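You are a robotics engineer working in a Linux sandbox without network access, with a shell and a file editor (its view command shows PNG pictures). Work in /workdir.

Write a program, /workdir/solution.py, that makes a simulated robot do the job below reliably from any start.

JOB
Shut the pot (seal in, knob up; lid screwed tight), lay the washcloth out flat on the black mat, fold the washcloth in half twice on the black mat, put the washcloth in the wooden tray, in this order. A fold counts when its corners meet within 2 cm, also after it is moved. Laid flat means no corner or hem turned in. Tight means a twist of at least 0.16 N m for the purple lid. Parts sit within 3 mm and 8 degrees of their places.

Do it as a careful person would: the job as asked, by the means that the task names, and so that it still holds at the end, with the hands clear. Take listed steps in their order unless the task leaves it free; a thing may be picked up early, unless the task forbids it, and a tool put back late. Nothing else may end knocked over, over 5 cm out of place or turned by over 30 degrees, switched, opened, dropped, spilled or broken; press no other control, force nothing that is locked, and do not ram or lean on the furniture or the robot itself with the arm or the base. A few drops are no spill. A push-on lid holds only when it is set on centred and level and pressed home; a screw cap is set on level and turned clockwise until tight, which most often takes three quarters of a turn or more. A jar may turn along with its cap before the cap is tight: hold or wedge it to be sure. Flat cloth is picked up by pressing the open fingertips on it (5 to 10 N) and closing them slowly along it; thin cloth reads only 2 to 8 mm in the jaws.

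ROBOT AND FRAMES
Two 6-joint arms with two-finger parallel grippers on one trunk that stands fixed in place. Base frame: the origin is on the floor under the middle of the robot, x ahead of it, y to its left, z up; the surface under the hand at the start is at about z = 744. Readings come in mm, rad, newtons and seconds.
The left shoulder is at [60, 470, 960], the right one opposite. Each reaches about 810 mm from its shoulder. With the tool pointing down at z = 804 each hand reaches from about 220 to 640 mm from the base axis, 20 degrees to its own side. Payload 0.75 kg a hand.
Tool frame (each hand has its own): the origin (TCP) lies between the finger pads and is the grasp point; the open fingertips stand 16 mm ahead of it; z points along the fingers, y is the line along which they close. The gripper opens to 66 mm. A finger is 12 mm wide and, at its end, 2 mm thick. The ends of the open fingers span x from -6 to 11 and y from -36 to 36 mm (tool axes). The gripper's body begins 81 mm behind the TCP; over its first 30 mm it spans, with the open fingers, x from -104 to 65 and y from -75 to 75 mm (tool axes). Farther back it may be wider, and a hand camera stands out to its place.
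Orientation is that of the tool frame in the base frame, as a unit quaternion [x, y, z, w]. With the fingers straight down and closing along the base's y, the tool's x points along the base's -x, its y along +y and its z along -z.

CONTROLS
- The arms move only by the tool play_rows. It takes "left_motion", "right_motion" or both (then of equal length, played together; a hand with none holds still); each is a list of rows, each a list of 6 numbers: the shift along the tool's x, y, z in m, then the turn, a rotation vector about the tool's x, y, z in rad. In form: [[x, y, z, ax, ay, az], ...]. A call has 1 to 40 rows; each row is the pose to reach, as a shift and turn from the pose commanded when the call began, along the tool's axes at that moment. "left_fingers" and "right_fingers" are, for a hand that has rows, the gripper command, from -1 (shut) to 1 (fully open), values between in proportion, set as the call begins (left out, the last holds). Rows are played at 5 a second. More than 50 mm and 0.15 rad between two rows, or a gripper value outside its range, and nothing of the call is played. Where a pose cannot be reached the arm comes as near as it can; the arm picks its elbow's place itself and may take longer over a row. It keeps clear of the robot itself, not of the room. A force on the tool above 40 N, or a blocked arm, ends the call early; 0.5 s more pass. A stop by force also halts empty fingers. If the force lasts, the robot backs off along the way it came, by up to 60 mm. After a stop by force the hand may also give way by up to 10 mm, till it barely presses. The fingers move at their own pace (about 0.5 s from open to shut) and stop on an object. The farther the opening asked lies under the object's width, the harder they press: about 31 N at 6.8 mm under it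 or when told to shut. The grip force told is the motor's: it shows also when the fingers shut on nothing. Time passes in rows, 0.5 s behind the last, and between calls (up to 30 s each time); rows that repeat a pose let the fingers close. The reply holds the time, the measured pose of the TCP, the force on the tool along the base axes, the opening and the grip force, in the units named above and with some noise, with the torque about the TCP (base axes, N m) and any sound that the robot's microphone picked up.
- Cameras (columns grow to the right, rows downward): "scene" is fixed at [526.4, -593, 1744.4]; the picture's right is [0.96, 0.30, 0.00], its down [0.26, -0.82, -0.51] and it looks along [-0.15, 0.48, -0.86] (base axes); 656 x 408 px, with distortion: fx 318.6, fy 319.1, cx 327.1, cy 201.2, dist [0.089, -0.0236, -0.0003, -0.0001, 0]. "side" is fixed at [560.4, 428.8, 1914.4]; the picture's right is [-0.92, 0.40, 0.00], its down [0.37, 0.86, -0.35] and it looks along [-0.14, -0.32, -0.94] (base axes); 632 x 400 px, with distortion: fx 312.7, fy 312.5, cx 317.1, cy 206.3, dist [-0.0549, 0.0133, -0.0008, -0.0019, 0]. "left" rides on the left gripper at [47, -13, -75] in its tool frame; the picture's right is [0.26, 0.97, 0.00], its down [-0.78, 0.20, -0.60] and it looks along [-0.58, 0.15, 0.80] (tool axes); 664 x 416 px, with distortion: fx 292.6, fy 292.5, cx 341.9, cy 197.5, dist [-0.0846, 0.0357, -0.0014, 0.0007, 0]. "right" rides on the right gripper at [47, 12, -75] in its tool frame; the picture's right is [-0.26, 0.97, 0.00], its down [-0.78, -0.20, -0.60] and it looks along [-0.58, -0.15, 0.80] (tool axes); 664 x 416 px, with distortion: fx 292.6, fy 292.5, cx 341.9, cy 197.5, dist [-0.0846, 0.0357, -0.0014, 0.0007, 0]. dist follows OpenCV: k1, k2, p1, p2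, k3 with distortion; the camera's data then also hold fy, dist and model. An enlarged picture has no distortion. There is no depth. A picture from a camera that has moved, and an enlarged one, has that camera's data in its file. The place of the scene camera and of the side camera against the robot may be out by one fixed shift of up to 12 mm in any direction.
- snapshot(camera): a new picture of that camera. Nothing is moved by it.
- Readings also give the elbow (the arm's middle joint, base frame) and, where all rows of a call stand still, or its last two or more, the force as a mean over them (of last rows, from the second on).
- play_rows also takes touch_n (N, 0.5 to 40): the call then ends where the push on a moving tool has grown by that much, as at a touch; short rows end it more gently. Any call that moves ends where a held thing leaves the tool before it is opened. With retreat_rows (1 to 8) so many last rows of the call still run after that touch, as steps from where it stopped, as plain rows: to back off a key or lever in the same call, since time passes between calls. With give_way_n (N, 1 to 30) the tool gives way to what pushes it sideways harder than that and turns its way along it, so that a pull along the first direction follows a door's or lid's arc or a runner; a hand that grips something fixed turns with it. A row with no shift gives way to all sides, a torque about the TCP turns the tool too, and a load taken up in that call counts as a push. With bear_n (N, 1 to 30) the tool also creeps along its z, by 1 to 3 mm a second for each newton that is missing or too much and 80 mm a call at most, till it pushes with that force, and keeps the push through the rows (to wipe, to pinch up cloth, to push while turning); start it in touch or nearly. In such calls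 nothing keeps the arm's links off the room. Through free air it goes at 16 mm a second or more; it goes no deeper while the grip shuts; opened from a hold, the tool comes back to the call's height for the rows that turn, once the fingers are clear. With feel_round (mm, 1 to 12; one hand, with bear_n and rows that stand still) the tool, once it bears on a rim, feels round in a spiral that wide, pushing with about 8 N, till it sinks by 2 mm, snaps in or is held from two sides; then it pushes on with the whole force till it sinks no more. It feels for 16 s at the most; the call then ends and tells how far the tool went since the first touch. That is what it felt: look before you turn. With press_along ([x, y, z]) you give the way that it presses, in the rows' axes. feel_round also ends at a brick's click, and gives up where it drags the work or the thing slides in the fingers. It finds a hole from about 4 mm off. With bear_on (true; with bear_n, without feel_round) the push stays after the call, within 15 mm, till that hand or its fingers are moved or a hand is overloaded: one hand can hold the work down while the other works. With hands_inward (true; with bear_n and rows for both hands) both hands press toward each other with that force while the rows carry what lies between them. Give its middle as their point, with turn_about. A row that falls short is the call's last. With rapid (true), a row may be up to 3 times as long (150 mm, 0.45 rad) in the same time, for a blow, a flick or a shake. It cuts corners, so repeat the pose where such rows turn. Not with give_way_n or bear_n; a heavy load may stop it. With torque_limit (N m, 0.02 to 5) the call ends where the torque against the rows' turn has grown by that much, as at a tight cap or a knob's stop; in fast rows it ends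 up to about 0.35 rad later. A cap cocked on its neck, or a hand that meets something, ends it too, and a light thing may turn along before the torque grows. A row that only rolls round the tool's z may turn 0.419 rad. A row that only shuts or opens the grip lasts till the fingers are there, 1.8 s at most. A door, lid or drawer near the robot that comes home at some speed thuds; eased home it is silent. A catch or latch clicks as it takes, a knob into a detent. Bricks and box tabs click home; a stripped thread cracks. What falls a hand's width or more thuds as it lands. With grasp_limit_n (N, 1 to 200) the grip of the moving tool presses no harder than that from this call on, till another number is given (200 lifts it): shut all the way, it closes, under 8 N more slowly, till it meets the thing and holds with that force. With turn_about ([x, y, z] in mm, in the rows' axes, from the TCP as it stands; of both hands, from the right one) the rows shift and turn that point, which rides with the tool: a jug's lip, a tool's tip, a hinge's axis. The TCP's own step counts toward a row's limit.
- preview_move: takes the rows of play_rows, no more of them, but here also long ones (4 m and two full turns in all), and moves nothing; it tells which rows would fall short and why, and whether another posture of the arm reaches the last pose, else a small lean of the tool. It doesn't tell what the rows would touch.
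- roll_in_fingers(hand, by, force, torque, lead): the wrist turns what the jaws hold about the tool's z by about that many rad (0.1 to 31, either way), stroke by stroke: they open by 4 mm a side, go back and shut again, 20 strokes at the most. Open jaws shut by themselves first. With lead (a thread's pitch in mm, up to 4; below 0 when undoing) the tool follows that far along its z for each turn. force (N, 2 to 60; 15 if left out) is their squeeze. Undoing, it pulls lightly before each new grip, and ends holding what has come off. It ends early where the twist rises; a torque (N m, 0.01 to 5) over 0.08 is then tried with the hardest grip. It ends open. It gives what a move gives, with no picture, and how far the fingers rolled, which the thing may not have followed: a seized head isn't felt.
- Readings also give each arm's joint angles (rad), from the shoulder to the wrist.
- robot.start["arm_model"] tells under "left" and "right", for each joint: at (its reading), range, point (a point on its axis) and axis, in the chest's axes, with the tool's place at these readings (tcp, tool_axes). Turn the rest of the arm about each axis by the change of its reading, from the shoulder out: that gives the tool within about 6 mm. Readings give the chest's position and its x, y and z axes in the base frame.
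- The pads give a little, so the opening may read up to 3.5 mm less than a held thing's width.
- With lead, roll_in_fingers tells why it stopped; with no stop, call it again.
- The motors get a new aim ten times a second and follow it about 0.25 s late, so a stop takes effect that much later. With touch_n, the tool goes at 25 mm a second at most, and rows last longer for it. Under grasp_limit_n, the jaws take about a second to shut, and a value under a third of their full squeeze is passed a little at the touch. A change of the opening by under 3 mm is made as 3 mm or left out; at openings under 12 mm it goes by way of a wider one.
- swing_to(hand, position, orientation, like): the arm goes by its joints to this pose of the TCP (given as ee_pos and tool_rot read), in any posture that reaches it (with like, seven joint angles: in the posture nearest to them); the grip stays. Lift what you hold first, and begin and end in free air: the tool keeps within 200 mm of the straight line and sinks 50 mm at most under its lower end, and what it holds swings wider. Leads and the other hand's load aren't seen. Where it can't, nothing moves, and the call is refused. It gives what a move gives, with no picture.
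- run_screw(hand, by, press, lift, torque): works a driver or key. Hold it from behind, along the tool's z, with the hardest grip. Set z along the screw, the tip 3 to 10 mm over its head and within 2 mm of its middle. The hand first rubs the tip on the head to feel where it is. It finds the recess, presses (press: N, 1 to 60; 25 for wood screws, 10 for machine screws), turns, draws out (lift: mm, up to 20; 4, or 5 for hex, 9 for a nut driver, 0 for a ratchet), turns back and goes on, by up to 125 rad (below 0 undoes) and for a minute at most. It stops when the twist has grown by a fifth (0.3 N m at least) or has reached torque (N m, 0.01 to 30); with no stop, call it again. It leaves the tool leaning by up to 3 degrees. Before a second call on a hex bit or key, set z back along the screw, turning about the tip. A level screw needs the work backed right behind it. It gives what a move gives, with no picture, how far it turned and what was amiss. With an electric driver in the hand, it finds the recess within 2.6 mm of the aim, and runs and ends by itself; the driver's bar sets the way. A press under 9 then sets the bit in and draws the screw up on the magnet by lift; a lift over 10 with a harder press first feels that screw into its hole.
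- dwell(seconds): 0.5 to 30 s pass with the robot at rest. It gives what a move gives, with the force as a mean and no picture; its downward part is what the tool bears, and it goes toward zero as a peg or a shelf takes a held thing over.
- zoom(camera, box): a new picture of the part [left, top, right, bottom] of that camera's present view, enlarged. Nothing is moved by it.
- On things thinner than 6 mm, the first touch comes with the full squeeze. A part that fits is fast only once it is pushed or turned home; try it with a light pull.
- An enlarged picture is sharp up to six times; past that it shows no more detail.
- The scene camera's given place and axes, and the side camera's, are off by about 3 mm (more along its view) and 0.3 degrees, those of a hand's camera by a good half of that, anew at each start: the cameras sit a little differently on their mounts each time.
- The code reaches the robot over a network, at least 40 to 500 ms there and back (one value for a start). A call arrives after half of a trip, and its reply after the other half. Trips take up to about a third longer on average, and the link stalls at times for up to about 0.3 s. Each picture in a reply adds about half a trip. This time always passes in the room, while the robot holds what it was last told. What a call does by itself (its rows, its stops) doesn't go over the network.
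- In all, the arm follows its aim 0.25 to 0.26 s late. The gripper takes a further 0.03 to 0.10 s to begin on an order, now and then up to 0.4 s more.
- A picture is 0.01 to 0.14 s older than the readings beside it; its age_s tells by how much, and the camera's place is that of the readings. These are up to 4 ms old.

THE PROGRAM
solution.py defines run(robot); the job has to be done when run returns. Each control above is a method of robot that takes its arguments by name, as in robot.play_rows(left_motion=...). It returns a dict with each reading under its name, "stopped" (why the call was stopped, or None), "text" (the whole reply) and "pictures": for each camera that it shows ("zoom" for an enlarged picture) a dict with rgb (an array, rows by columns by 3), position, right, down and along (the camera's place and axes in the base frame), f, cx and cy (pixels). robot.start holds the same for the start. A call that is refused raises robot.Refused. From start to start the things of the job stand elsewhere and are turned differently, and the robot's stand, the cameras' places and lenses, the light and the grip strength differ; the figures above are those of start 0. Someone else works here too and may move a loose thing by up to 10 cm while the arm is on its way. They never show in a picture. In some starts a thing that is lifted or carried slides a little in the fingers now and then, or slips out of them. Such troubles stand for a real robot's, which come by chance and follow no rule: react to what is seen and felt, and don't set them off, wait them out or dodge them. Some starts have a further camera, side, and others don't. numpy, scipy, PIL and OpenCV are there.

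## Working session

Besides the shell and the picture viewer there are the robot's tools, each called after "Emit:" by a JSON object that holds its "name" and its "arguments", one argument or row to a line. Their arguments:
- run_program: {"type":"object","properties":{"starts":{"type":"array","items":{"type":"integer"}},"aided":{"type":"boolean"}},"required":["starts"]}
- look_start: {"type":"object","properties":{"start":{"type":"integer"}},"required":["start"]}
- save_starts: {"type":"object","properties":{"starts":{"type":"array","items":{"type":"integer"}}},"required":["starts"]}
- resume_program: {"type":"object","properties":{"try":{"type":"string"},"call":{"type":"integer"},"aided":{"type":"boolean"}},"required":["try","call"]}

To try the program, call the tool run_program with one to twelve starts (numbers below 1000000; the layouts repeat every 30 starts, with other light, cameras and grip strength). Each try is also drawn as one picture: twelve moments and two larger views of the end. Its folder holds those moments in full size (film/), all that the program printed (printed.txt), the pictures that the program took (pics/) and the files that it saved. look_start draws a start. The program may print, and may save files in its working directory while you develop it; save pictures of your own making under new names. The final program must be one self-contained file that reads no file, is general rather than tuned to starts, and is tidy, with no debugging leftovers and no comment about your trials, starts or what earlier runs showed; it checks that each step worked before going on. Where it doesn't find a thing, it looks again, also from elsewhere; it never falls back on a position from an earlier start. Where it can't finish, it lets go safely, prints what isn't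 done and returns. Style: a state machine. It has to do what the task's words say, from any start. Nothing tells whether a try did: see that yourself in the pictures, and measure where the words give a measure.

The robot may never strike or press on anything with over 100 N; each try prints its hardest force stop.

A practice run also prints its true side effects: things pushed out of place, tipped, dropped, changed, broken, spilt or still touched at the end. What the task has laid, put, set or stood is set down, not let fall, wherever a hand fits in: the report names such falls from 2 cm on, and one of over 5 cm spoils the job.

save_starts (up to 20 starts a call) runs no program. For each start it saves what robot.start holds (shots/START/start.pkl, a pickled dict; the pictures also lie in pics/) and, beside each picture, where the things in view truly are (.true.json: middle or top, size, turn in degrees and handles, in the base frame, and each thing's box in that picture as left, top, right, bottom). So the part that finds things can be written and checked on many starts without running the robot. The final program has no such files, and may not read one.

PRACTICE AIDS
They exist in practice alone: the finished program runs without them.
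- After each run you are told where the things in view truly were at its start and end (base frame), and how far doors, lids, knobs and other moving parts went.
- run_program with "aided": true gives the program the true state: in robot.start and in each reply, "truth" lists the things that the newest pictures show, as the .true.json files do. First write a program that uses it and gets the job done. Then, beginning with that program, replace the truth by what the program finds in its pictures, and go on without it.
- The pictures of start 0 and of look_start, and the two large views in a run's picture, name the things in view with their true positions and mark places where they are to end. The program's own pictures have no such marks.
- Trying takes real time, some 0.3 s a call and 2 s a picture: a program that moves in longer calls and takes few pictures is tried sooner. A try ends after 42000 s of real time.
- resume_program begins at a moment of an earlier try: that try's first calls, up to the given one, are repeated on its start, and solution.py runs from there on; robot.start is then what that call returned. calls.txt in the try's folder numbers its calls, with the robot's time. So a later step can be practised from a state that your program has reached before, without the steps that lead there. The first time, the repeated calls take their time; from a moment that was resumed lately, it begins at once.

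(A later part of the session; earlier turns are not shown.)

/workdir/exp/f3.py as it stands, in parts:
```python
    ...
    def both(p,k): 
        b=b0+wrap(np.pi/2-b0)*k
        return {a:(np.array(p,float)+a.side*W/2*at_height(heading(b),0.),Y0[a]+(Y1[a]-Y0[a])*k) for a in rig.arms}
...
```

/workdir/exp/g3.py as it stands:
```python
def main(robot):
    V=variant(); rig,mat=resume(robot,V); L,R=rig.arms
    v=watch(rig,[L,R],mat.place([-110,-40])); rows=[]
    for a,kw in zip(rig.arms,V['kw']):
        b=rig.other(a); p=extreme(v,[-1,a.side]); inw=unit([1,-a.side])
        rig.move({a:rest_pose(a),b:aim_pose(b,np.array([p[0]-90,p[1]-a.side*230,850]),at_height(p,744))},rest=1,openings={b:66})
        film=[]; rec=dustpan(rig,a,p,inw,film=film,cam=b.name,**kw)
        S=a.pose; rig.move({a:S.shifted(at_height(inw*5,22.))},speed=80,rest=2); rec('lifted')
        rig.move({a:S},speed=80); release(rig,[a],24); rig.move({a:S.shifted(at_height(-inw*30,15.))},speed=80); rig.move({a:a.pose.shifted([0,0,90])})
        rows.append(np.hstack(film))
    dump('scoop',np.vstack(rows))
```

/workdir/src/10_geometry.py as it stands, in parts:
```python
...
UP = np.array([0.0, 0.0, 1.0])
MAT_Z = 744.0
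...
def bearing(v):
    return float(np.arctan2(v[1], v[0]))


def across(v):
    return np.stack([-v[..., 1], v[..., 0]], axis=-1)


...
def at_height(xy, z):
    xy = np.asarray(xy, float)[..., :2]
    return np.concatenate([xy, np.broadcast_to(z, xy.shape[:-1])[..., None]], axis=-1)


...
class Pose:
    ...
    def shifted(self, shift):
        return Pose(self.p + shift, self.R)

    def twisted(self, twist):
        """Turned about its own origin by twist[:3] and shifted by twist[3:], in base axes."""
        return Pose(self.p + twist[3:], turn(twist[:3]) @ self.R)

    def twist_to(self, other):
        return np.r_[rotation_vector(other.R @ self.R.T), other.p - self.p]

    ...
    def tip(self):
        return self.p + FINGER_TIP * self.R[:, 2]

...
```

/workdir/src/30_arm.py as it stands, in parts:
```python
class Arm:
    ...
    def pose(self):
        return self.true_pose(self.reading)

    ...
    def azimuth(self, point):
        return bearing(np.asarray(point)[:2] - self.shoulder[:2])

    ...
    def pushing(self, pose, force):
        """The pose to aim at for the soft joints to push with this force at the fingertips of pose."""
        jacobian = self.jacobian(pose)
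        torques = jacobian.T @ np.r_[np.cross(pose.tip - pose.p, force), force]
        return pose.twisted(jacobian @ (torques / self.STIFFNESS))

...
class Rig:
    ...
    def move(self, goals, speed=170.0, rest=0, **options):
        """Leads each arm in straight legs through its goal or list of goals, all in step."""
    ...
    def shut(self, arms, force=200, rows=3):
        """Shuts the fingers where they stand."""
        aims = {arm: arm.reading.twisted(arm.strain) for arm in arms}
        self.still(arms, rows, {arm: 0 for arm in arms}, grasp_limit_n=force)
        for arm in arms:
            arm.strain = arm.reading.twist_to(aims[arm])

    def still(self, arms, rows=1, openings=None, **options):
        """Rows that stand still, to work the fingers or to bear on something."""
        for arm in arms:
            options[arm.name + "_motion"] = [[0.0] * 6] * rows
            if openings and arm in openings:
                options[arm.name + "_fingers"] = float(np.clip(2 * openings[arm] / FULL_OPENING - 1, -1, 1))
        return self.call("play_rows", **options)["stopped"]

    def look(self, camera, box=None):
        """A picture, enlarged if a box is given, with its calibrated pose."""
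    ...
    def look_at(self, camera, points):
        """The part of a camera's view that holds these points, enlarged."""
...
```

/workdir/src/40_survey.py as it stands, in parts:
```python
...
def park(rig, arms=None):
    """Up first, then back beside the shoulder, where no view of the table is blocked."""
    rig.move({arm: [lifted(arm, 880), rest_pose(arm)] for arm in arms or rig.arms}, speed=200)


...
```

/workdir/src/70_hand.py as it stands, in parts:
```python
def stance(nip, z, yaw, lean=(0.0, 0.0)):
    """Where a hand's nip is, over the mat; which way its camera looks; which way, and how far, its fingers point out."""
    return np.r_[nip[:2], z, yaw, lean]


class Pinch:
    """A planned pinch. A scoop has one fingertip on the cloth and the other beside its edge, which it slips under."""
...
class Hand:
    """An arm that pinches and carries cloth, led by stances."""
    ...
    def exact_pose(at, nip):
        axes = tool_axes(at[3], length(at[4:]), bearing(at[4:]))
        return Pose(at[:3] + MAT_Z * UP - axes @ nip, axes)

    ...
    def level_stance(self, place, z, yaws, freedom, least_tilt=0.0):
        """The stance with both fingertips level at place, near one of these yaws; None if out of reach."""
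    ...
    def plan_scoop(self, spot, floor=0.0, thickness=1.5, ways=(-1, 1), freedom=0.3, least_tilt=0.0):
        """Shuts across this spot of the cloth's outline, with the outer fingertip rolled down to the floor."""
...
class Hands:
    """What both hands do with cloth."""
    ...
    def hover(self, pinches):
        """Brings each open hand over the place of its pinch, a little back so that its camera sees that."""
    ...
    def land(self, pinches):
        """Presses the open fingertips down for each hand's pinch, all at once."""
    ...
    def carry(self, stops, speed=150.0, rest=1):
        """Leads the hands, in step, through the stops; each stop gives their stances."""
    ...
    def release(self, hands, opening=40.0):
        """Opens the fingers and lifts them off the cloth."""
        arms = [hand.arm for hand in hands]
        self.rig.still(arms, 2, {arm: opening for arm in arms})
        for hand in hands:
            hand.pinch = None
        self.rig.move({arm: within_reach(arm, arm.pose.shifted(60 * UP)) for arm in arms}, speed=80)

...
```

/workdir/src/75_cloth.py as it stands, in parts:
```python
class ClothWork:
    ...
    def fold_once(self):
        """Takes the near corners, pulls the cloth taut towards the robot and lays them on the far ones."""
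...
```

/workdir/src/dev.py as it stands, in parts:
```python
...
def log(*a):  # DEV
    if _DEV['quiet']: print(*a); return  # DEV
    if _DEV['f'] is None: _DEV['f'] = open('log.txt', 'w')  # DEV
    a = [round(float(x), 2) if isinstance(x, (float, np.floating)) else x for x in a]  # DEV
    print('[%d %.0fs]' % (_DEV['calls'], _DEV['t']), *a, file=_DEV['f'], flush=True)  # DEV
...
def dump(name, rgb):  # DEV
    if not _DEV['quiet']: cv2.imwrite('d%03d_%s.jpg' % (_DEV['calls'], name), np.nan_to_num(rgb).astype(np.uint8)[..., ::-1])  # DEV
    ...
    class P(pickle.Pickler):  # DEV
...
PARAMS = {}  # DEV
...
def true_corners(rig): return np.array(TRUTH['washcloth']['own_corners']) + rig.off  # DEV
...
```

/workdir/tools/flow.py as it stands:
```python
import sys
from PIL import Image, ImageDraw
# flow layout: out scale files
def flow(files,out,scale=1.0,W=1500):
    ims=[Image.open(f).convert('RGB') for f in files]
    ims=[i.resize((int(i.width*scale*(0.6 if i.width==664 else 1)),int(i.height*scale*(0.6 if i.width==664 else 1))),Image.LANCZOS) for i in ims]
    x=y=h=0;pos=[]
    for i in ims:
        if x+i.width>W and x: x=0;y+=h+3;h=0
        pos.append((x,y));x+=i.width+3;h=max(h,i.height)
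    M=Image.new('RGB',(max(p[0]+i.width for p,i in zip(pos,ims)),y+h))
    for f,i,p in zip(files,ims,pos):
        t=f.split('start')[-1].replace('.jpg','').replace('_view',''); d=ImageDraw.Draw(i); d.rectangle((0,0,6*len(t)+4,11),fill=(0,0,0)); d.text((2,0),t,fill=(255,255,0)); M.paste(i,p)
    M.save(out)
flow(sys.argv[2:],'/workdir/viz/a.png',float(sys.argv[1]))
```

```bash
cd /workdir
cat > exp/s2.py <<'E'
def rel(rig, what):
    rig.look('scene', [300, 180, 360, 220]); c = true_corners(rig) - [0, 0, MAT_Z]
    log('REL', what, *[c[i].round().astype(int) for i in range(4)], 'd01', (c[1] - c[0]).round().astype(int), 'd32', (c[2] - c[3]).round().astype(int))
def shots(rig, name):
    c = true_corners(rig); ims = []
    for p in c[[3, 0]]:
        box = np.array([[p[0] + a * 40, p[1] + b * 40, z] for a in (-1, 1) for b in (-1, 1) for z in (744, 770)])
        ims.append(cv2.resize(rig.look_at('scene', box).rgb[:, 120:540], (280, 277)))
    dump(name, np.hstack(ims))
def smooth(self, corner, z, press=2.0, anchor=True):
    hands, rig = self.hands, self.rig
    hand, other = hands.both[::1 if corner.inward[1] < 0 else -1]
    yaws = [bearing(corner.inward) + way * np.pi / 2 for way in (-1, 1)]
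    first = hand.level_stance(corner.place + 42 * corner.inward, z, yaws, 0.3)
    pinches = {hand: Pinch(first, 0)}
    if anchor:
        place = corner.place + 180 * corner.inward
        hold = other.level_stance(place, z, [other.arm.azimuth(place)], 0.3, 0.3)
        pinches[other] = Pinch(hold, 0)
    hands.hover(pinches)
    if anchor: hands.land({other: pinches[other]})
    arm = hand.arm; goal = hand.exact_pose(first, pinches[hand].nip)
    rig.move({arm: [goal.shifted(30 * UP), arm.pushing(goal, 12 * UP), arm.pushing(goal, 5 * UP)]}, openings={arm: 0}, rest=1)
    pressed = arm.pushing(goal, -press * UP); out = at_height(-corner.inward, 0.0)
    rig.move({arm: [pressed, pressed.shifted(46 * out)]}, speed=40, rest=1, touching=True)
    log('  stroke end', arm.pose.tip[2] - MAT_Z, (arm.pose.tip[:2] - corner.place) @ corner.inward, arm.force)
    hands.release(list(pinches), 0)
def experiment(job):
    self, rig = job.cloth, job.rig; P = PARAMS
    old = Hands.lay_corners
    def lay_corners(hands, outwards, z):
        rel(rig, 'held')
        rig.still([hand.arm for hand in outwards], 2, {hand.arm: P.get('loose', 26) for hand in outwards})
        rel(rig, 'opened'); paths = {}
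        for hand, outward in outwards.items():
            hand.pinch = None; low = P['z']
            paths[hand.arm] = [hand.pose(np.r_[hand.stance[:2] + far * outward, height, hand.stance[3:]]) for far, height in ((3, low), (P['far'], low), (P['far'] + 5, low + 60))]
        rig.move(paths, speed=70); rel(rig, 'brushed')
    Hands.lay_corners = lay_corners
    try: self.fold_once()
    except Trouble as t: log('TROUBLE', t)
    shots(rig, 'a')
    if P.get('smooth') is not None:
        for corner in (self.sheet.far_left, self.sheet.far_right):
            smooth(self, corner, 5, P['smooth'], P.get('anchor', True)); rel(rig, 'smoothed')
        park(rig); shots(rig, 'b')
E
cat > queue.txt <<'E'
['055', dict(z=6, far=24, smooth=2), dict(z=5, far=42, smooth=-2, anchor=False), dict(z=8, far=8, smooth=2)]
E
./mk 'queue=1' exp/s2.py
```

```text
(no output)
```

Emit:
{"name": "resume_program", "arguments": {
  "try": "050_start12",
  "call": 129,
  "aided": true
}}

```text
start 12: the program ran to its end; ended at 292 s after 39 calls; force stops 0; side effects: none; picture: runs/055_start12/film.png
truly, at the start (base frame, mm): body butter pot middle [391.0, 278.0, 766.0], turned 90.0 degrees; white seal middle [386.0, 436.0, 746.0], turned -82.0 degrees; purple lid middle [470.0, 508.0, 750.0], turned -61.0 degrees; washcloth middle [575.0, 326.0, 755.0], its own corners [[622.0, 331.0, 745.0], [620.0, 248.0, 741.0], [535.0, 310.0, 741.0], [547.0, 486.0, 742.0]], 36% lying open; black mat top [540.0, 0.0, 744.0], turned -90.0 degrees; cloth tray top [584.0, -380.0, 746.0], turned -85.0 degrees
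truly, at the end (base frame, mm): body butter pot middle [391.0, 278.0, 766.0], turned 90.0 degrees; white seal middle [386.0, 436.0, 746.0], turned -82.0 degrees; purple lid middle [470.0, 508.0, 750.0], turned -61.0 degrees; washcloth middle [403.0, -46.0, 747.0], its own corners [[475.0, -197.0, 749.0], [462.0, -166.0, 759.0], [479.0, 80.0, 753.0], [487.0, 94.0, 745.0]], 53% lying open; black mat top [540.0, 0.0, 744.0], turned -90.0 degrees; cloth tray top [584.0, -380.0, 746.0], turned -85.0 degrees; wooden tray middle [584.0, -380.0, 754.0], turned -85.0 degrees
```

Emit:
{"name": "resume_program", "arguments": {
  "try": "050_start12",
  "call": 129,
  "aided": true
}}

```text
start 12: the program ran to its end; ended at 282 s after 35 calls; force stops 0; side effects: none; picture: runs/056_start12/film.png
truly, at the start (base frame, mm): body butter pot middle [391.0, 278.0, 766.0], turned 90.0 degrees; white seal middle [386.0, 436.0, 746.0], turned -82.0 degrees; purple lid middle [470.0, 508.0, 750.0], turned -61.0 degrees; washcloth middle [575.0, 326.0, 755.0], its own corners [[622.0, 331.0, 745.0], [620.0, 248.0, 741.0], [535.0, 310.0, 741.0], [547.0, 486.0, 742.0]], 36% lying open; black mat top [540.0, 0.0, 744.0], turned -90.0 degrees; cloth tray top [584.0, -380.0, 746.0], turned -85.0 degrees
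truly, at the end (base frame, mm): body butter pot middle [391.0, 278.0, 766.0], turned 90.0 degrees; white seal middle [386.0, 436.0, 746.0], turned -82.0 degrees; purple lid middle [470.0, 508.0, 750.0], turned -61.0 degrees; washcloth middle [421.0, -51.0, 746.0], its own corners [[478.0, -196.0, 745.0], [480.0, -202.0, 756.0], [513.0, 85.0, 745.0], [487.0, 95.0, 745.0]], 53% lying open; black mat top [540.0, 0.0, 744.0], turned -90.0 degrees; cloth tray top [584.0, -380.0, 746.0], turned -85.0 degrees; wooden tray middle [584.0, -380.0, 754.0], turned -85.0 degrees
```

Emit:
{"name": "resume_program", "arguments": {
  "try": "050_start12",
  "call": 129,
  "aided": true
}}

```text
start 12: the program ran to its end; ended at 292 s after 39 calls; force stops 0; side effects: none; picture: runs/057_start12/film.png
truly, at the start (base frame, mm): body butter pot middle [391.0, 278.0, 766.0], turned 90.0 degrees; white seal middle [386.0, 436.0, 746.0], turned -82.0 degrees; purple lid middle [470.0, 508.0, 750.0], turned -61.0 degrees; washcloth middle [575.0, 326.0, 755.0], its own corners [[622.0, 331.0, 745.0], [620.0, 248.0, 741.0], [535.0, 310.0, 741.0], [547.0, 486.0, 742.0]], 36% lying open; black mat top [540.0, 0.0, 744.0], turned -90.0 degrees; cloth tray top [584.0, -380.0, 746.0], turned -85.0 degrees
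truly, at the end (base frame, mm): body butter pot middle [391.0, 278.0, 766.0], turned 90.0 degrees; white seal middle [386.0, 436.0, 746.0], turned -82.0 degrees; purple lid middle [470.0, 508.0, 750.0], turned -61.0 degrees; washcloth middle [400.0, -47.0, 747.0], its own corners [[476.0, -197.0, 750.0], [455.0, -168.0, 758.0], [474.0, 76.0, 756.0], [486.0, 94.0, 745.0]], 54% lying open; black mat top [540.0, 0.0, 744.0], turned -90.0 degrees; cloth tray top [584.0, -380.0, 746.0], turned -85.0 degrees; wooden tray middle [584.0, -380.0, 754.0], turned -85.0 degrees
```

```bash
cd /workdir; G="REL\|VAR\|stroke\|TROUB\|Err\|line\|stopped\|shut" ./lg 055 056 057 | sed 's/^\[[^]]*\]//'; rm -f viz/a.png; python3 tools/flow.py 0.85 runs/05[567]_start12/d*_[ab].jpg
```

```text
== runs/055_start12/
 VAR 0 {'z': 6, 'far': 24, 'smooth': 2}
   shut left 1.7 moved [ 8.  -9.1  0.4] roll 2.81 [-3.3  3.   8.8]
   shut right 1.7 moved [9.7 8.1 0.4] roll 2.89 [-4.  -4.4 12.6]
 REL held [ 465 -187   10] [ 446 -170    6] [455  96  20] [479 101   1] d01 [-19  17  -4] d32 [-24  -5  19]
 REL opened [ 465 -188    8] [ 445 -173   15] [471  97  23] [478 101   1] d01 [-20  15   7] d32 [-7 -4 22]
 REL brushed [ 466 -189    5] [ 457 -179   18] [481 102  11] [478 103   1] d01 [-9 10 13] d32 [ 3 -1 10]
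   stroke end 16.12 17.74 [-7.4  6.4  0.7]
 REL smoothed [ 466 -189    6] [ 448 -166   18] [471  93  10] [478 102   1] d01 [-18  23  12] d32 [-7 -9  9]
   stroke end 7.44 -4.55 [-4.2 -2.6  2. ]
 REL smoothed [ 466 -189    5] [ 453 -158   15] [470  88   9] [478 102   1] d01 [-13  31  10] d32 [ -8 -14   8]
== runs/056_start12/
 VAR 1 {'z': 5, 'far': 42, 'smooth': -2, 'anchor': False}
   shut left 1.7 moved [ 8.2 -9.8  0.5] roll 2.66 [-3.8  3.9  8. ]
   shut right 1.7 moved [9.7 9.  0.5] roll 2.99 [-3.9 -3.7 11.3]
 REL held [ 466 -187    9] [ 448 -167    7] [457  96  17] [479 102   1] d01 [-18  20  -2] d32 [-22  -6  16]
 REL opened [ 467 -188    7] [ 450 -168   17] [474  98  22] [478 102   1] d01 [-17  20  10] d32 [-4 -4 21]
 REL brushed [ 469 -188    1] [ 469 -192   13] [504  93   1] [478 103   1] d01 [ 0 -4 12] d32 [ 26 -10   0]
   stroke end 8.15 -3.61 [-8.7  6.6  0.8]
 REL smoothed [ 469 -188    1] [ 469 -192   13] [504  93   1] [478 103   1] d01 [ 0 -4 12] d32 [ 26 -10   0]
   stroke end 7.97 -1.9 [-4.8 -2.8  0.8]
 REL smoothed [ 469 -188    1] [ 471 -194   12] [504  93   1] [478 103   1] d01 [ 2 -6 11] d32 [ 26 -10   0]
== runs/057_start12/
 VAR 2 {'z': 8, 'far': 8, 'smooth': 2}
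   shut left 1.7 moved [ 7.8 -8.2  0.5] roll 2.77 [-3.1  3.   8.1]
   shut right 1.7 moved [9.3 8.7 0.5] roll 2.9 [-4.1 -3.8 11.8]
 REL held [ 465 -188   10] [ 445 -171    6] [453  98  16] [478 101   1] d01 [-20  17  -4] d32 [-25  -3  15]
 REL opened [ 466 -189    8] [ 447 -172   16] [472  96  22] [477 100   1] d01 [-19  17   8] d32 [-5 -4 21]
 REL brushed [ 466 -189    7] [ 450 -173   16] [478 100  14] [477 102   1] d01 [-16  16   9] d32 [ 1 -2 13]
   stroke end 14.04 14.66 [-7.3  7.3  0.7]
 REL smoothed [ 466 -189    7] [ 441 -167   14] [468  93  13] [477 102   1] d01 [-25  22   7] d32 [-9 -9 12]
   stroke end 7.72 1.42 [-4.2 -3.4  1.8]
 REL smoothed [ 467 -189    6] [ 446 -160   14] [465  84  12] [477 102   1] d01 [-21  29   8] d32 [-12 -18  11]
```

View /workdir/viz/a.png

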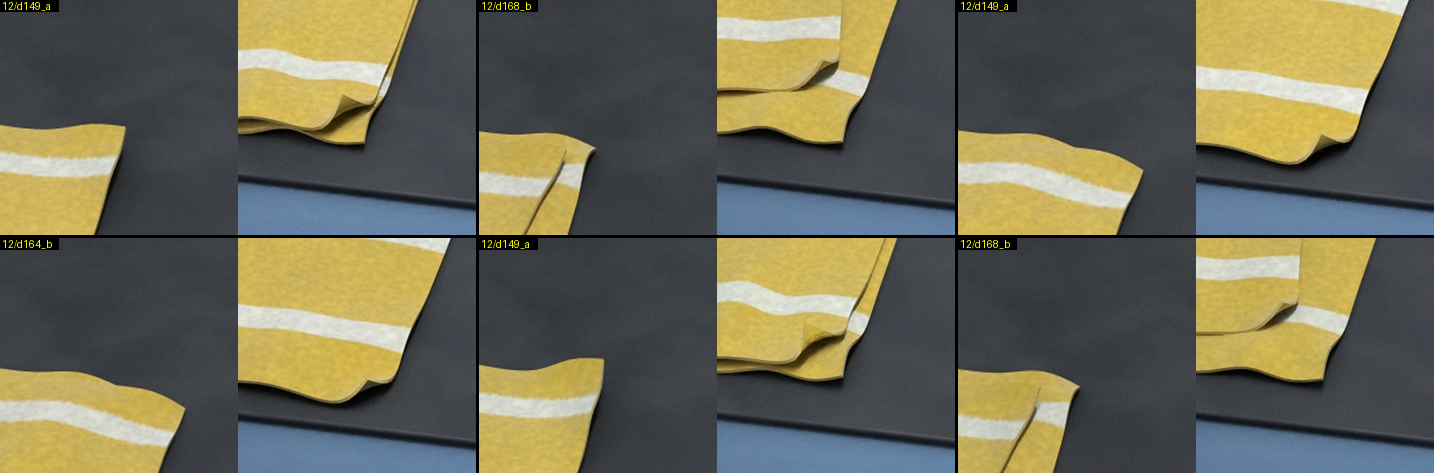

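```bash
cd /workdir; W=170 ./lg 023 | head -40; W=170 ./lg 040 | head -24; ls exp; grep -n -A32 "def plan_pan\|def pan\|def dustpan" exp/h5.py exp/h4.py exp/g3.py 2>/dev/null | cut -d- -f3- | head -70
```

```text
== runs/023_start9/
[90 186s] cloth [[309, -138, 747], [309, -140, 745], [310, 153, 749], [310, 149, 753]] open 0.5 top 755.0
[93 198s]    landed open 22.5 in -6.3 side 2.9 z 0.7 F [ 4.4 -3.4  6.7]
[94 200s]    stopped: stopped in row 4 (left hand): the force on the tool passed its limit at 60 N (the readings are from after the stop); the commanded pose is now the m
[94 200s]    swept open 24.2 in -4.5 side 2.9 z 1.0 F [ 0.2  0.7 -0.1]
[96 200s] cloth [[309, -138, 747], [309, -140, 745], [310, 153, 748], [310, 149, 753]] open 0.5 top 755.0
[97 203s]    swept open 24.6 in 13.1 side 1.5 z 0.5 F [-6.   7.1  9.1]
[99 203s] cloth [[309, -138, 747], [309, -140, 745], [318, 145, 755], [316, 142, 763]] open 0.5 top 763.0
[100 205s]    shut open 2.1 in 19.3 side 1.7 z 6.1 F [ 3.3 -3.9 -0. ]
[102 205s] cloth [[309, -138, 747], [309, -140, 745], [322, 142, 758], [317, 141, 764]] open 0.5 top 764.0
[103 208s]    lifted open 2.1 in 21.8 side 2.8 z 29.2 F [ 0.9 -0.6 -1.7]
[105 208s] cloth [[309, -138, 747], [309, -140, 745], [325, 140, 782], [321, 139, 788]] open 0.49 top 788.0
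[112 226s]    landed open 23.2 in -5.7 side -3.6 z 1.9 F [1.9 1.2 8.3]
[113 228s]    stopped: stopped in row 4 (right hand): the force on the tool passed its limit at 46 N (the readings are from after the stop); the commanded pose is now the
[113 228s]    swept open 24.1 in -3.0 side -3.9 z 1.9 F [-0.2  0.4 -0.1]
[115 228s] cloth [[309, -138, 747], [309, -140, 745], [313, 150, 749], [310, 148, 757]] open 0.5 top 757.0
[116 231s]    swept open 24.9 in 12.6 side -1.5 z 1.8 F [-10.9 -14.6  18. ]
[118 231s] cloth [[314, -132, 751], [316, -130, 745], [313, 150, 749], [310, 148, 757]] open 0.5 top 761.0
[119 234s]    shut open 2.2 in 19.6 side -0.5 z 8.0 F [ 2.7  2.9 -0.8]
[121 234s] cloth [[318, -126, 757], [323, -125, 748], [314, 150, 748], [305, 140, 755]] open 0.49 top 763.0
[122 236s]    lifted open 2.2 in 22.2 side -1.1 z 30.0 F [ 1.   0.4 -2. ]
[124 236s] cloth [[320, -124, 780], [325, -123, 770], [314, 150, 748], [305, 140, 754]] open 0.48 top 785.0
[128 243s] real seconds 101.38
== runs/040_start9/
[82 198s] cloth [[468, -156, 751], [467, -149, 760], [477, 135, 752], [481, 138, 749]] open 0.51 top 760.0
[84 205s]    touch open 22.8 in -6.8 side -4.8 z 3.8 F [6.6 4.8 9.9]
[85 208s]    swept open 23.7 in 27.5 side -0.9 z 1.4 F [5.9 1.5 0. ]
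[86 209s]    shut open 2.4 in 36.0 side -2.3 z 5.6 F [-9.7 -1.8  7.6]
[87 209s] cloth [[456, -140, 766], [459, -134, 766], [477, 135, 751], [481, 138, 749]] open 0.5 top 772.0
[89 216s]   landed left off [ 0.6 -1.9  2.6] yaw -51.58 tilt 33.23 [0.  2.1 9.3]
[90 218s]   shut left 2.1 off [11.9  4.   3. ] [ 1.1  1.1 12.4]
[91 218s] cloth [[456, -140, 766], [460, -134, 766], [476, 134, 752], [481, 138, 750]] open 0.5 top 772.0
[92 222s]   carried left 2.0 [ 354.6 -186.7  101.6] off [ 2.3  0.5 -8.4] tilt 51.72
[92 222s]   carried right 2.2 [ 450.3 -176.9  108.1] off [-0.9  0.1 -1.9] tilt 0.04
[93 222s] cloth [[449, -179, 869], [453, -173, 867], [484, 60, 751], [487, 64, 750]] open 0.44 top 875.0
[94 222s] tail [348.2  34.6] -80.15 138.35
[94 222s] Traceback (most recent call last):
  File "solution.py", line 1390, in run
    try: main(robot)
         ~~~~^^^^^^^
  File "solution.py", line 1594, in main
                        ~~~~~^^^^^^^^^^^^^^^
  File "solution.py", line 1576, in fold2
    over(H,{R:stance(e,V['z'],a+.785),L:stance(e-length(gap)*ahead,V['z'],a+V['yl'],lean[L])},100); shot(rig,film,(L.place+R.place)/2,70); film.append(own(rig,R.arm,30))
    ~~~~^^^^^^^^^^^^^^^^^^^^^^^^^^^^^^^^^^^^^^^^^^^^^^^^^^^^^^^^^^^^^^^^^^^^^^^^^^^^^^^^^^^^^^^^^^
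  File "solution.py", line 1534, in over
    H.carry(T,speed=speed,rest=2)
base.py
c1.py
c2.py
c3.py
c4.py
cal.py
f1.py
f2.py
f3.py
g1.py
g2.py
g3.py
g4.py
g5.py
g6.py
h1.py
h2.py
h3.py
h4.py
h5.py
hyst.py
k1.py
lib.py
n1.py
p1.py
p2.py
p3.py
p4.py
s1.py
s2.py
exp/h5.py:35:def pan(rig,h,edge,inward,roll=.5,w=24,sweep=18,force=3):
    a=h.arm
    def at(d,z,w=w): return rolled(a,at_height(edge+d*inward,z),inward,roll,w)
    def lip():
        P=a.pose; y=P.R[:,1]*np.sign(P.R[:2,1]@inward); return P.p+P.R@[2.5,0,FINGER_TIP]-y*a.opening/2-UP*2*np.sin(roll)
    def rec(tag): n=lip(); log('  ',tag,'open',a.opening,'in %.1f side %.1f z %.1f'%((n[:2]-edge)@inward,(n[:2]-edge)@across(inward),n[2]-744),'F',a.force)
    G=at(-10,744); land(rig,{a:G},{a:w},force); rec('touch')
    rig.move({a:[a.pushing(at(sweep,744),-force*UP+at_height(force*.7*inward,0.))]},speed=20,rest=2,touching=True); rec('swept')
    rig.play({a:[a.pushing(at(sweep,744,3),-1*UP)]*4},{a:0},touching=True,grasp_limit_n=30); rec('shut')
    h.nip=lowest_nip(0); h.stance=stance(h.place,.5,G.yaw,roll*inward)
def fold2(rig,mat,H,V,v):
    L,R=H.both; film=[]
    FR,NR,FL,NL=[v.corner_towards(d).place for d in([1,-1],[-1,-1],[1,1],[-1,1])]
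    left=unit(FL+NL-FR-NR); ahead=-across(left); a=bearing(ahead)
    def scoop(h,c,inw,yaw,lt):
        sc=h.plan_pinch(c+V['dl']*inw,[yaw],least_tilt=lt); sc[4:]+=V['roll']*inw; sc[2]+=V['roll']*V['wl']/2; return sc
    iL,iR=unit(-left-ahead),unit(ahead-left); sc=V['kind']=='scoop'
    H.pinch({L:scoop(L,FL,iL,a-.785,0) if sc else L.plan_pinch(FL+V['dr']*iL,[a+V['y'][0]],0),R:scoop(R,NL,iR,a+.785,.5)},{L:V['wl'] if sc else V['wr'],R:V['wl']},{R.arm:V['bias']*iR,L.arm:sc*V['bias']*iL})
    film.append(own(rig,L.arm,30)); film.append(own(rig,R.arm,30)); logcloth(rig)
    first={h:h.stance.copy() for h in H.both}; gap=first[L][:2]-first[R][:2]; log('in',first[L][:2]-FL,first[R][:2]-NL,'gap',gap)
    yt=V['yt']; pull=yt-FR[1]
    lean={R:.8*heading(.7),L:np.zeros(2)}
    H.carry({h:[h.stance+[0,0,25,0,0,0],stance(first[h][:2]+left*(pull-V['short']),110,a+(V['y'][1] if h is L else .2),lean[h])] for h in H.both},speed=100,rest=2)
    xc=(first[L][0]+first[R][0])/2; shot(rig,film,np.array([xc,yt+130,790]),130)
    v=scene_view(rig,[xc+40,yt+30],[120,90]); c=v.corner_towards([1,-1]); log('tail',c.place,np.degrees(bearing(c.inward)),cerr(rig,c.place))
    a=bearing(-c.inward)+.785; ahead=heading(a); left=across(ahead); e=c.place+V['er']*c.inward
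    over(H,{L:stance(e,V['z'],a+V['y'][2]),R:stance(e-gap@ahead*ahead+V['en']*left,V['z'],a-V['yl'],V['lean']*heading(.1))},100,LOW); shot(rig,film,(L.place+R.place)/2,70); film.append(own(rig,L.arm,30)); film.append(own(rig,R.arm,30))
    wipe(rig,H,{L:unit(ahead-left)*V['wipeL'],R:unit(-left-ahead)},V['z']+2,far=V['wipe']); v=watch(rig,rig.arms,[xc,yt+74]); mismatch(rig); shot(rig,film,np.array([xc,yt+74]),70,('scene','side')); dump('fold2',np.hstack([film[i] for i in (0,3,4,6,7)]))
    return v
def tray(rig,mat,H,V,v):
    R=H.right; film=[]; park(rig,[rig.left])
    FR,NR,FL,NL=[v.corner_towards(d).place for d in([1,-1],[-1,-1],[1,1],[-1,1])]
    left=unit(FL+NL-FR-NR); ahead=-across(left); a=bearing(ahead)

exp/h4.py:34:def pan(rig,h,edge,inward,roll=.5,w=24,sweep=18,force=3):
    a=h.arm
    def at(d,z,w=w): return rolled(a,at_height(edge+d*inward,z),inward,roll,w)
    def lip():
        P=a.pose; y=P.R[:,1]*np.sign(P.R[:2,1]@inward); return P.p+P.R@[2.5,0,FINGER_TIP]-y*a.opening/2-UP*2*np.sin(roll)
    def rec(tag): n=lip(); log('  ',tag,'open',a.opening,'in %.1f side %.1f z %.1f'%((n[:2]-edge)@inward,(n[:2]-edge)@across(inward),n[2]-744),'F',a.force)
    G=at(-10,744); land(rig,{a:G},{a:w},force); rec('touch')
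    rig.move({a:[a.pushing(at(sweep,744),-force*UP+at_height(force*.7*inward,0.))]},speed=20,rest=2,touching=True); rec('swept')
    rig.play({a:[a.pushing(at(sweep,744,3),-1*UP)]*4},{a:0},touching=True,grasp_limit_n=30); rec('shut')
    h.nip=lowest_nip(0); h.stance=stance(h.place,.5,G.yaw,roll*inward)
def fold2(rig,mat,H,V,v):
    L,R=H.both; film=[]
    FR,NR,FL,NL=[v.corner_towards(d).place for d in([1,-1],[-1,-1],[1,1],[-1,1])]
    left=unit(FL+NL-FR-NR); ahead=-across(left); a=bearing(ahead)
    if V['kind']=='pan': pan(rig,R,FR,unit(left-ahead))
    else: H.pinch({R:R.plan_pinch(FR+V['dr']*unit(left-ahead),[a-.785])},V['wr'])
    film.append(own(rig,R.arm,30)); logcloth(rig)
    H.pinch({L:L.plan_pinch(NR+V['dl']*unit(left+ahead),[a-.785],least_tilt=.5)},V['wl']); film.append(own(rig,L.arm,30)); logcloth(rig)
    yt=40; pull=(FL[1]-yt); first={h:h.stance.copy() for h in H.both}; gap=first[R][:2]-first[L][:2]
    lean={L:.8*heading(-.7),R:np.zeros(2)}
    H.carry({h:[h.stance+[0,0,25,0,0,0],stance(first[h][:2]+left*(54-pull),110,a+(.785 if h is R else -.2),lean[h])] for h in H.both},speed=100,rest=2)
    xc=(first[L][0]+first[R][0])/2; shot(rig,film,np.array([xc,yt-130,790]),130)
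    p=rig.look('right'); film.append(cv2.resize(p.rgb,(332,208))); v=ClothView(Plan([xc,yt],[140,110],1.),[p]); c=v.corner_towards([1,1]); log('tail',c.place,np.degrees(bearing(c.inward)),cerr(rig,c.place))
    a=bearing(-c.inward)-.785; ahead=heading(a); left=across(ahead); e=c.place+V['er']*c.inward
    over(H,{R:stance(e,V['z'],a+.785),L:stance(e-length(gap)*ahead,V['z'],a+V['yl'],lean[L])},100); shot(rig,film,(L.place+R.place)/2,70); film.append(own(rig,R.arm,30))
    wipe(rig,H,{R:unit(left+ahead),L:unit(left-ahead)},V['z']+2,far=V['wipe']); v=watch(rig,rig.arms,[xc,yt-74]); mismatch(rig); shot(rig,film,np.array([xc,yt-74]),70,('scene','side')); dump('fold2',np.vstack([np.hstack(film[:4]),np.hstack(film[4:])]))
    return v
def tray(rig,mat,H,V,v):
    R=H.right; film=[]; park(rig,[rig.left])
    FR,NR,FL,NL=[v.corner_towards(d).place for d in([1,-1],[-1,-1],[1,1],[-1,1])]
    left=unit(FL+NL-FR-NR); ahead=-across(left); a=bearing(ahead)
    H.pinch({R:R.plan_pinch(FL-V['d4']*unit(left+ahead),[a+.785])},66); film.append(own(rig,R.arm,30)); logcloth(rig)
    H.carry({R:[R.stance+[0,0,30,0,0,0]]},speed=60); shot(rig,film,R.place,60,('side',))
```

```bash
cd /workdir && cat > exp/s3.py <<'E'
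def tips(rig, places, what, dirs):
    rig.look('scene', [300, 180, 360, 220]); c = true_corners(rig); out = []
    for p, d in zip(places, dirs):
        q = c[np.argmin(np.linalg.norm(c[:, :2] - p[:2], axis=1))]; out.append(np.array([(q[:2] - p[:2]) @ d, (q[:2] - p[:2]) @ across(d), q[2] - MAT_Z]))
    log('TIP', what, *out)
def shots(rig, places, name):
    ims = []
    for p in places:
        box = np.array([[p[0] + a * 40, p[1] + b * 40, z] for a in (-1, 1) for b in (-1, 1) for z in (744, 770)])
        ims.append(cv2.resize(rig.look_at('scene', box).rgb[:, 120:540], (210, 208)))
    dump(name, np.hstack(ims))
def experiment(job):
    cloth, rig = job.cloth, job.rig; hands = cloth.hands; L, R = hands.both; done = []
    for pair, v in zip((('near_left', 'near_right'), ('far_left', 'far_right')), PARAMS['sets']):
        Hand.SCOOP_DEPTH, Hand.SCOOP_DRAW, Hands.PRESS = v['depth'], v.get('draw', 7), v.get('press', 6)
        log('SET', pair, v); near = 'near' in pair[0]
        spots = {L: getattr(cloth.sheet, pair[0]), R: getattr(cloth.sheet, pair[1])}
        rig.look('scene', [300, 180, 360, 220]); c = true_corners(rig)
        first = [c[np.argmin(np.linalg.norm(c[:, :2] - s.place, axis=1))] for s in spots.values()]; done += first
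        for s, f in zip(spots.values(), first):
            s.place = f[:2] - 2 * s.inward
            if v.get('hem'):
                k = int(np.argmax(np.abs(s.legs[:, 0]))); s.place = s.place + v['hem'] * s.legs[1 - k]; s.inward = s.legs[k]
        dirs = [s.inward for s in spots.values()]
        tips(rig, first, 'before', dirs)
        plan = {h: h.plan_scoop(s, thickness=v.get('th', 1.5), ways=((-h.arm.side if near else h.arm.side),)) for h, s in spots.items()}
        hands.hover(plan); hands.land(plan); tips(rig, first, 'landed', dirs)
        log('   nip in', [round(float((h.place[:2] - f[:2]) @ d), 1) for h, f, d in zip(hands.both, first, dirs)], L.arm.force, R.arm.force)
        for h in hands.both: h.pinch, h.nip = plan[h], plan[h].nip
        if 'gap' in v:
            aims = {arm: arm.reading.twisted(arm.strain) for arm in rig.arms}; rig.still(rig.arms, 3, {a: v['gap'] for a in rig.arms})
            for arm in rig.arms: arm.strain = arm.reading.twist_to(aims[arm])
        else: rig.shut(rig.arms, hands.GRIP)
        for h in hands.both: h.stance = np.r_[h.place - MAT_Z * UP, plan[h].stance[3:]]
        log('   nip in', [round(float((h.place[:2] - f[:2]) @ d), 1) for h, f, d in zip(hands.both, first, dirs)], 'opening', L.arm.opening, R.arm.opening, rig.reply['left_gripper_force'], rig.reply['right_gripper_force'])
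        tips(rig, first, 'shut', dirs)
        down = {h: np.r_[h.stance[:2], 8, h.stance[3], 0, 0] for h in hands.both}
        try:
            hands.carry([{h: d + [0, 0, 30, 0, 0, 0] for h, d in down.items()}], 80, rest=2)
            tips(rig, [h.place for h in hands.both], 'lifted (from nip; z+38)', dirs)
            hands.carry([down], 80)
        except Trouble as t: log('LOST', L.arm.opening, R.arm.opening)
        hands.lay_corners({h: -d for h, d in zip(hands.both, dirs)}, 6)
        tips(rig, first, 'laid', dirs)
    park(rig); shots(rig, done, 'a')
E
cat > queue.txt <<'E'
['058', dict(sets=[dict(depth=18, hem=10), dict(depth=18, hem=10)]),
 dict(sets=[dict(depth=21, hem=10), dict(depth=21, hem=10)]),
 dict(sets=[dict(depth=24.5, gap=3.5), dict(depth=24.5, gap=2.5)])]
E
./mk 'queue=1' exp/s3.py
```

```text
(no output)
```

Emit:
{"name": "resume_program", "arguments": {
  "try": "050_start12",
  "call": 129,
  "aided": true
}}

```text
start 12: the program ran to its end; ended at 247 s after 16 calls; force stops 0; side effects: none; picture: runs/058_start12/film.png
truly, at the start (base frame, mm): body butter pot middle [391.0, 278.0, 766.0], turned 90.0 degrees; white seal middle [386.0, 436.0, 746.0], turned -82.0 degrees; purple lid middle [470.0, 508.0, 750.0], turned -61.0 degrees; washcloth middle [575.0, 326.0, 755.0], its own corners [[622.0, 331.0, 745.0], [620.0, 248.0, 741.0], [535.0, 310.0, 741.0], [547.0, 486.0, 742.0]], 36% lying open; black mat top [540.0, 0.0, 744.0], turned -90.0 degrees; cloth tray top [584.0, -380.0, 746.0], turned -85.0 degrees
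truly, at the end (base frame, mm): body butter pot middle [391.0, 278.0, 766.0], turned 90.0 degrees; white seal middle [386.0, 436.0, 746.0], turned -82.0 degrees; purple lid middle [470.0, 508.0, 750.0], turned -61.0 degrees; washcloth middle [504.0, -37.0, 745.0], its own corners [[646.0, -189.0, 750.0], [357.0, -169.0, 745.0], [364.0, 113.0, 753.0], [657.0, 103.0, 745.0]], 100% lying open; black mat top [540.0, 0.0, 744.0], turned -90.0 degrees; cloth tray top [584.0, -380.0, 746.0], turned -85.0 degrees; wooden tray middle [584.0, -380.0, 754.0], turned -85.0 degrees
EXC
```

Emit:
{"name": "resume_program", "arguments": {
  "try": "050_start12",
  "call": 129,
  "aided": true
}}

```text
start 12: the program ran to its end; ended at 246 s after 16 calls; force stops 0; side effects: none; picture: runs/059_start12/film.png
truly, at the start (base frame, mm): body butter pot middle [391.0, 278.0, 766.0], turned 90.0 degrees; white seal middle [386.0, 436.0, 746.0], turned -82.0 degrees; purple lid middle [470.0, 508.0, 750.0], turned -61.0 degrees; washcloth middle [575.0, 326.0, 755.0], its own corners [[622.0, 331.0, 745.0], [620.0, 248.0, 741.0], [535.0, 310.0, 741.0], [547.0, 486.0, 742.0]], 36% lying open; black mat top [540.0, 0.0, 744.0], turned -90.0 degrees; cloth tray top [584.0, -380.0, 746.0], turned -85.0 degrees
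truly, at the end (base frame, mm): body butter pot middle [391.0, 278.0, 766.0], turned 90.0 degrees; white seal middle [386.0, 436.0, 746.0], turned -82.0 degrees; purple lid middle [470.0, 508.0, 750.0], turned -61.0 degrees; washcloth middle [507.0, -35.0, 745.0], its own corners [[648.0, -188.0, 750.0], [358.0, -169.0, 745.0], [366.0, 116.0, 753.0], [660.0, 104.0, 745.0]], 100% lying open; black mat top [540.0, 0.0, 744.0], turned -90.0 degrees; cloth tray top [584.0, -380.0, 746.0], turned -85.0 degrees; wooden tray middle [584.0, -380.0, 754.0], turned -85.0 degrees
EXC
```

Emit:
{"name": "resume_program", "arguments": {
  "try": "050_start12",
  "call": 129,
  "aided": true
}}

```text
start 12: the program ran to its end; ended at 269 s after 31 calls; force stops 0; side effects: none; picture: runs/060_start12/film.png
truly, at the start (base frame, mm): body butter pot middle [391.0, 278.0, 766.0], turned 90.0 degrees; white seal middle [386.0, 436.0, 746.0], turned -82.0 degrees; purple lid middle [470.0, 508.0, 750.0], turned -61.0 degrees; washcloth middle [575.0, 326.0, 755.0], its own corners [[622.0, 331.0, 745.0], [620.0, 248.0, 741.0], [535.0, 310.0, 741.0], [547.0, 486.0, 742.0]], 36% lying open; black mat top [540.0, 0.0, 744.0], turned -90.0 degrees; cloth tray top [584.0, -380.0, 746.0], turned -85.0 degrees
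truly, at the end (base frame, mm): body butter pot middle [391.0, 278.0, 766.0], turned 90.0 degrees; white seal middle [386.0, 436.0, 746.0], turned -82.0 degrees; purple lid middle [470.0, 508.0, 750.0], turned -61.0 degrees; washcloth middle [509.0, -36.0, 745.0], its own corners [[650.0, -187.0, 753.0], [364.0, -172.0, 745.0], [369.0, 115.0, 751.0], [652.0, 98.0, 745.0]], 100% lying open; black mat top [540.0, 0.0, 744.0], turned -90.0 degrees; cloth tray top [584.0, -380.0, 746.0], turned -85.0 degrees; wooden tray middle [584.0, -380.0, 754.0], turned -85.0 degrees
```

```bash
cd /workdir; G="TIP\|nip in\|SET\|LOST\|Err\|line" ./lg 058 059 060 | sed 's/^\[[^]]*\]//'; rm -f viz/a.png; python3 tools/flow.py 0.85 runs/0{58,59,60}_start12/d*_a.jpg
```

```text
== runs/058_start12/
 SET ('near_left', 'near_right') {'depth': 18, 'hem': 10}
 TIP before [0. 0. 7.] [0. 0. 1.]
 TIP landed [0. 0. 5.] [-1.  -0.1  1. ]
    nip in [6.3, 4.5] [-8.9  7.3 10.9] [-10.5  -8.7  17.4]
    nip in [9.7, 11.2] opening 1.7 1.9 32.9 32.8
 TIP shut [10.3 -4.4 10. ] [10.4  8.7  1. ]
 TIP lifted (from nip; z+38) [ 1.   7.6 44. ] [-0.7 -0.1 32. ]
 TIP laid [-4.8 -3.3  9. ] [-2.4  5.9  1. ]
 SET ('far_left', 'far_right') {'depth': 18, 'hem': 10}
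 TIP before [0. 0. 1.] [0. 0. 6.]
  File "solution.py", line 231, in dev_run
  File "solution.py", line 2146, in experiment
  File "solution.py", line 1516, in hover
== runs/059_start12/
 SET ('near_left', 'near_right') {'depth': 21, 'hem': 10}
 TIP before [0. 0. 7.] [0. 0. 1.]
 TIP landed [0. 0. 5.] [-1.  -0.1  1. ]
    nip in [7.8, 6.6] [-9.9  8.2 13. ] [-8.7 -7.3 15.2]
    nip in [12.6, 12.9] opening 1.7 1.7 32.9 32.8
 TIP shut [14.  -0.2 13. ] [12.6  5.9  2. ]
 TIP lifted (from nip; z+38) [ 1.6 10.5 47. ] [-0.5 -3.6 33. ]
 TIP laid [-3.  -0.2  9. ] [-1.4  5.9  1. ]
 SET ('far_left', 'far_right') {'depth': 21, 'hem': 10}
 TIP before [0. 0. 1.] [0. 0. 6.]
  File "solution.py", line 231, in dev_run
  File "solution.py", line 2146, in experiment
  File "solution.py", line 1516, in hover
== runs/060_start12/
 SET ('near_left', 'near_right') {'depth': 24.5, 'gap': 3.5}
 TIP before [0. 0. 7.] [0. 0. 1.]
 TIP landed [2.8 0.1 9. ] [0. 0. 1.]
    nip in [10.6, 9.8] [-9.5  9.5 13. ] [ -9.8 -10.2  17.5]
    nip in [15.2, 16.1] opening 3.4 3.6 0.1 0.0
 TIP shut [15.5  2.1  4. ] [17.  -0.9  1. ]
 TIP lifted (from nip; z+38) [-15.1   1.6  12. ] [ 1.1 -0.4 41. ]
 TIP laid [ 0.7 -0.7  7. ] [ 5.7 -1.2  1. ]
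 SET ('far_left', 'far_right') {'depth': 24.5, 'gap': 2.5}
 TIP before [0. 0. 1.] [0. 0. 6.]
 TIP landed [0. 0. 1.] [0.7 0.7 8. ]
    nip in [8.2, 5.8] [10.7 -4.1  4.2] [11.6  4.   4.8]
    nip in [19.7, 18.4] opening 3.4 3.6 4.9 5.0
 TIP shut [19.1  0.5  1. ] [19.8 -2.5 12. ]
 LOST 2.6 2.2
 TIP laid [10.6 -2.2  1. ] [1.4 1.4 9. ]Traceback (most recent call last):
  File "/workdir/tools/flow.py", line 15, in <module>
    flow(sys.argv[2:],'/workdir/viz/a.png',float(sys.argv[1]))
    ~~~~^^^^^^^^^^^^^^^^^^^^^^^^^^^^^^^^^^^^^^^^^^^^^^^^^^^^^^
  File "/workdir/tools/flow.py", line 5, in flow
    ims=[Image.open(f).convert('RGB') for f in files]
         ~~~~~~~~~~^^^
    fp = builtins.open(filename, "rb")
FileNotFoundError: [Errno 2] No such file or directory: 'runs/058_start12/d*_a.jpg'
```

View /workdir/viz/a.png

```text
The path /workdir/viz/a.png does not exist. Please provide a valid path.
```

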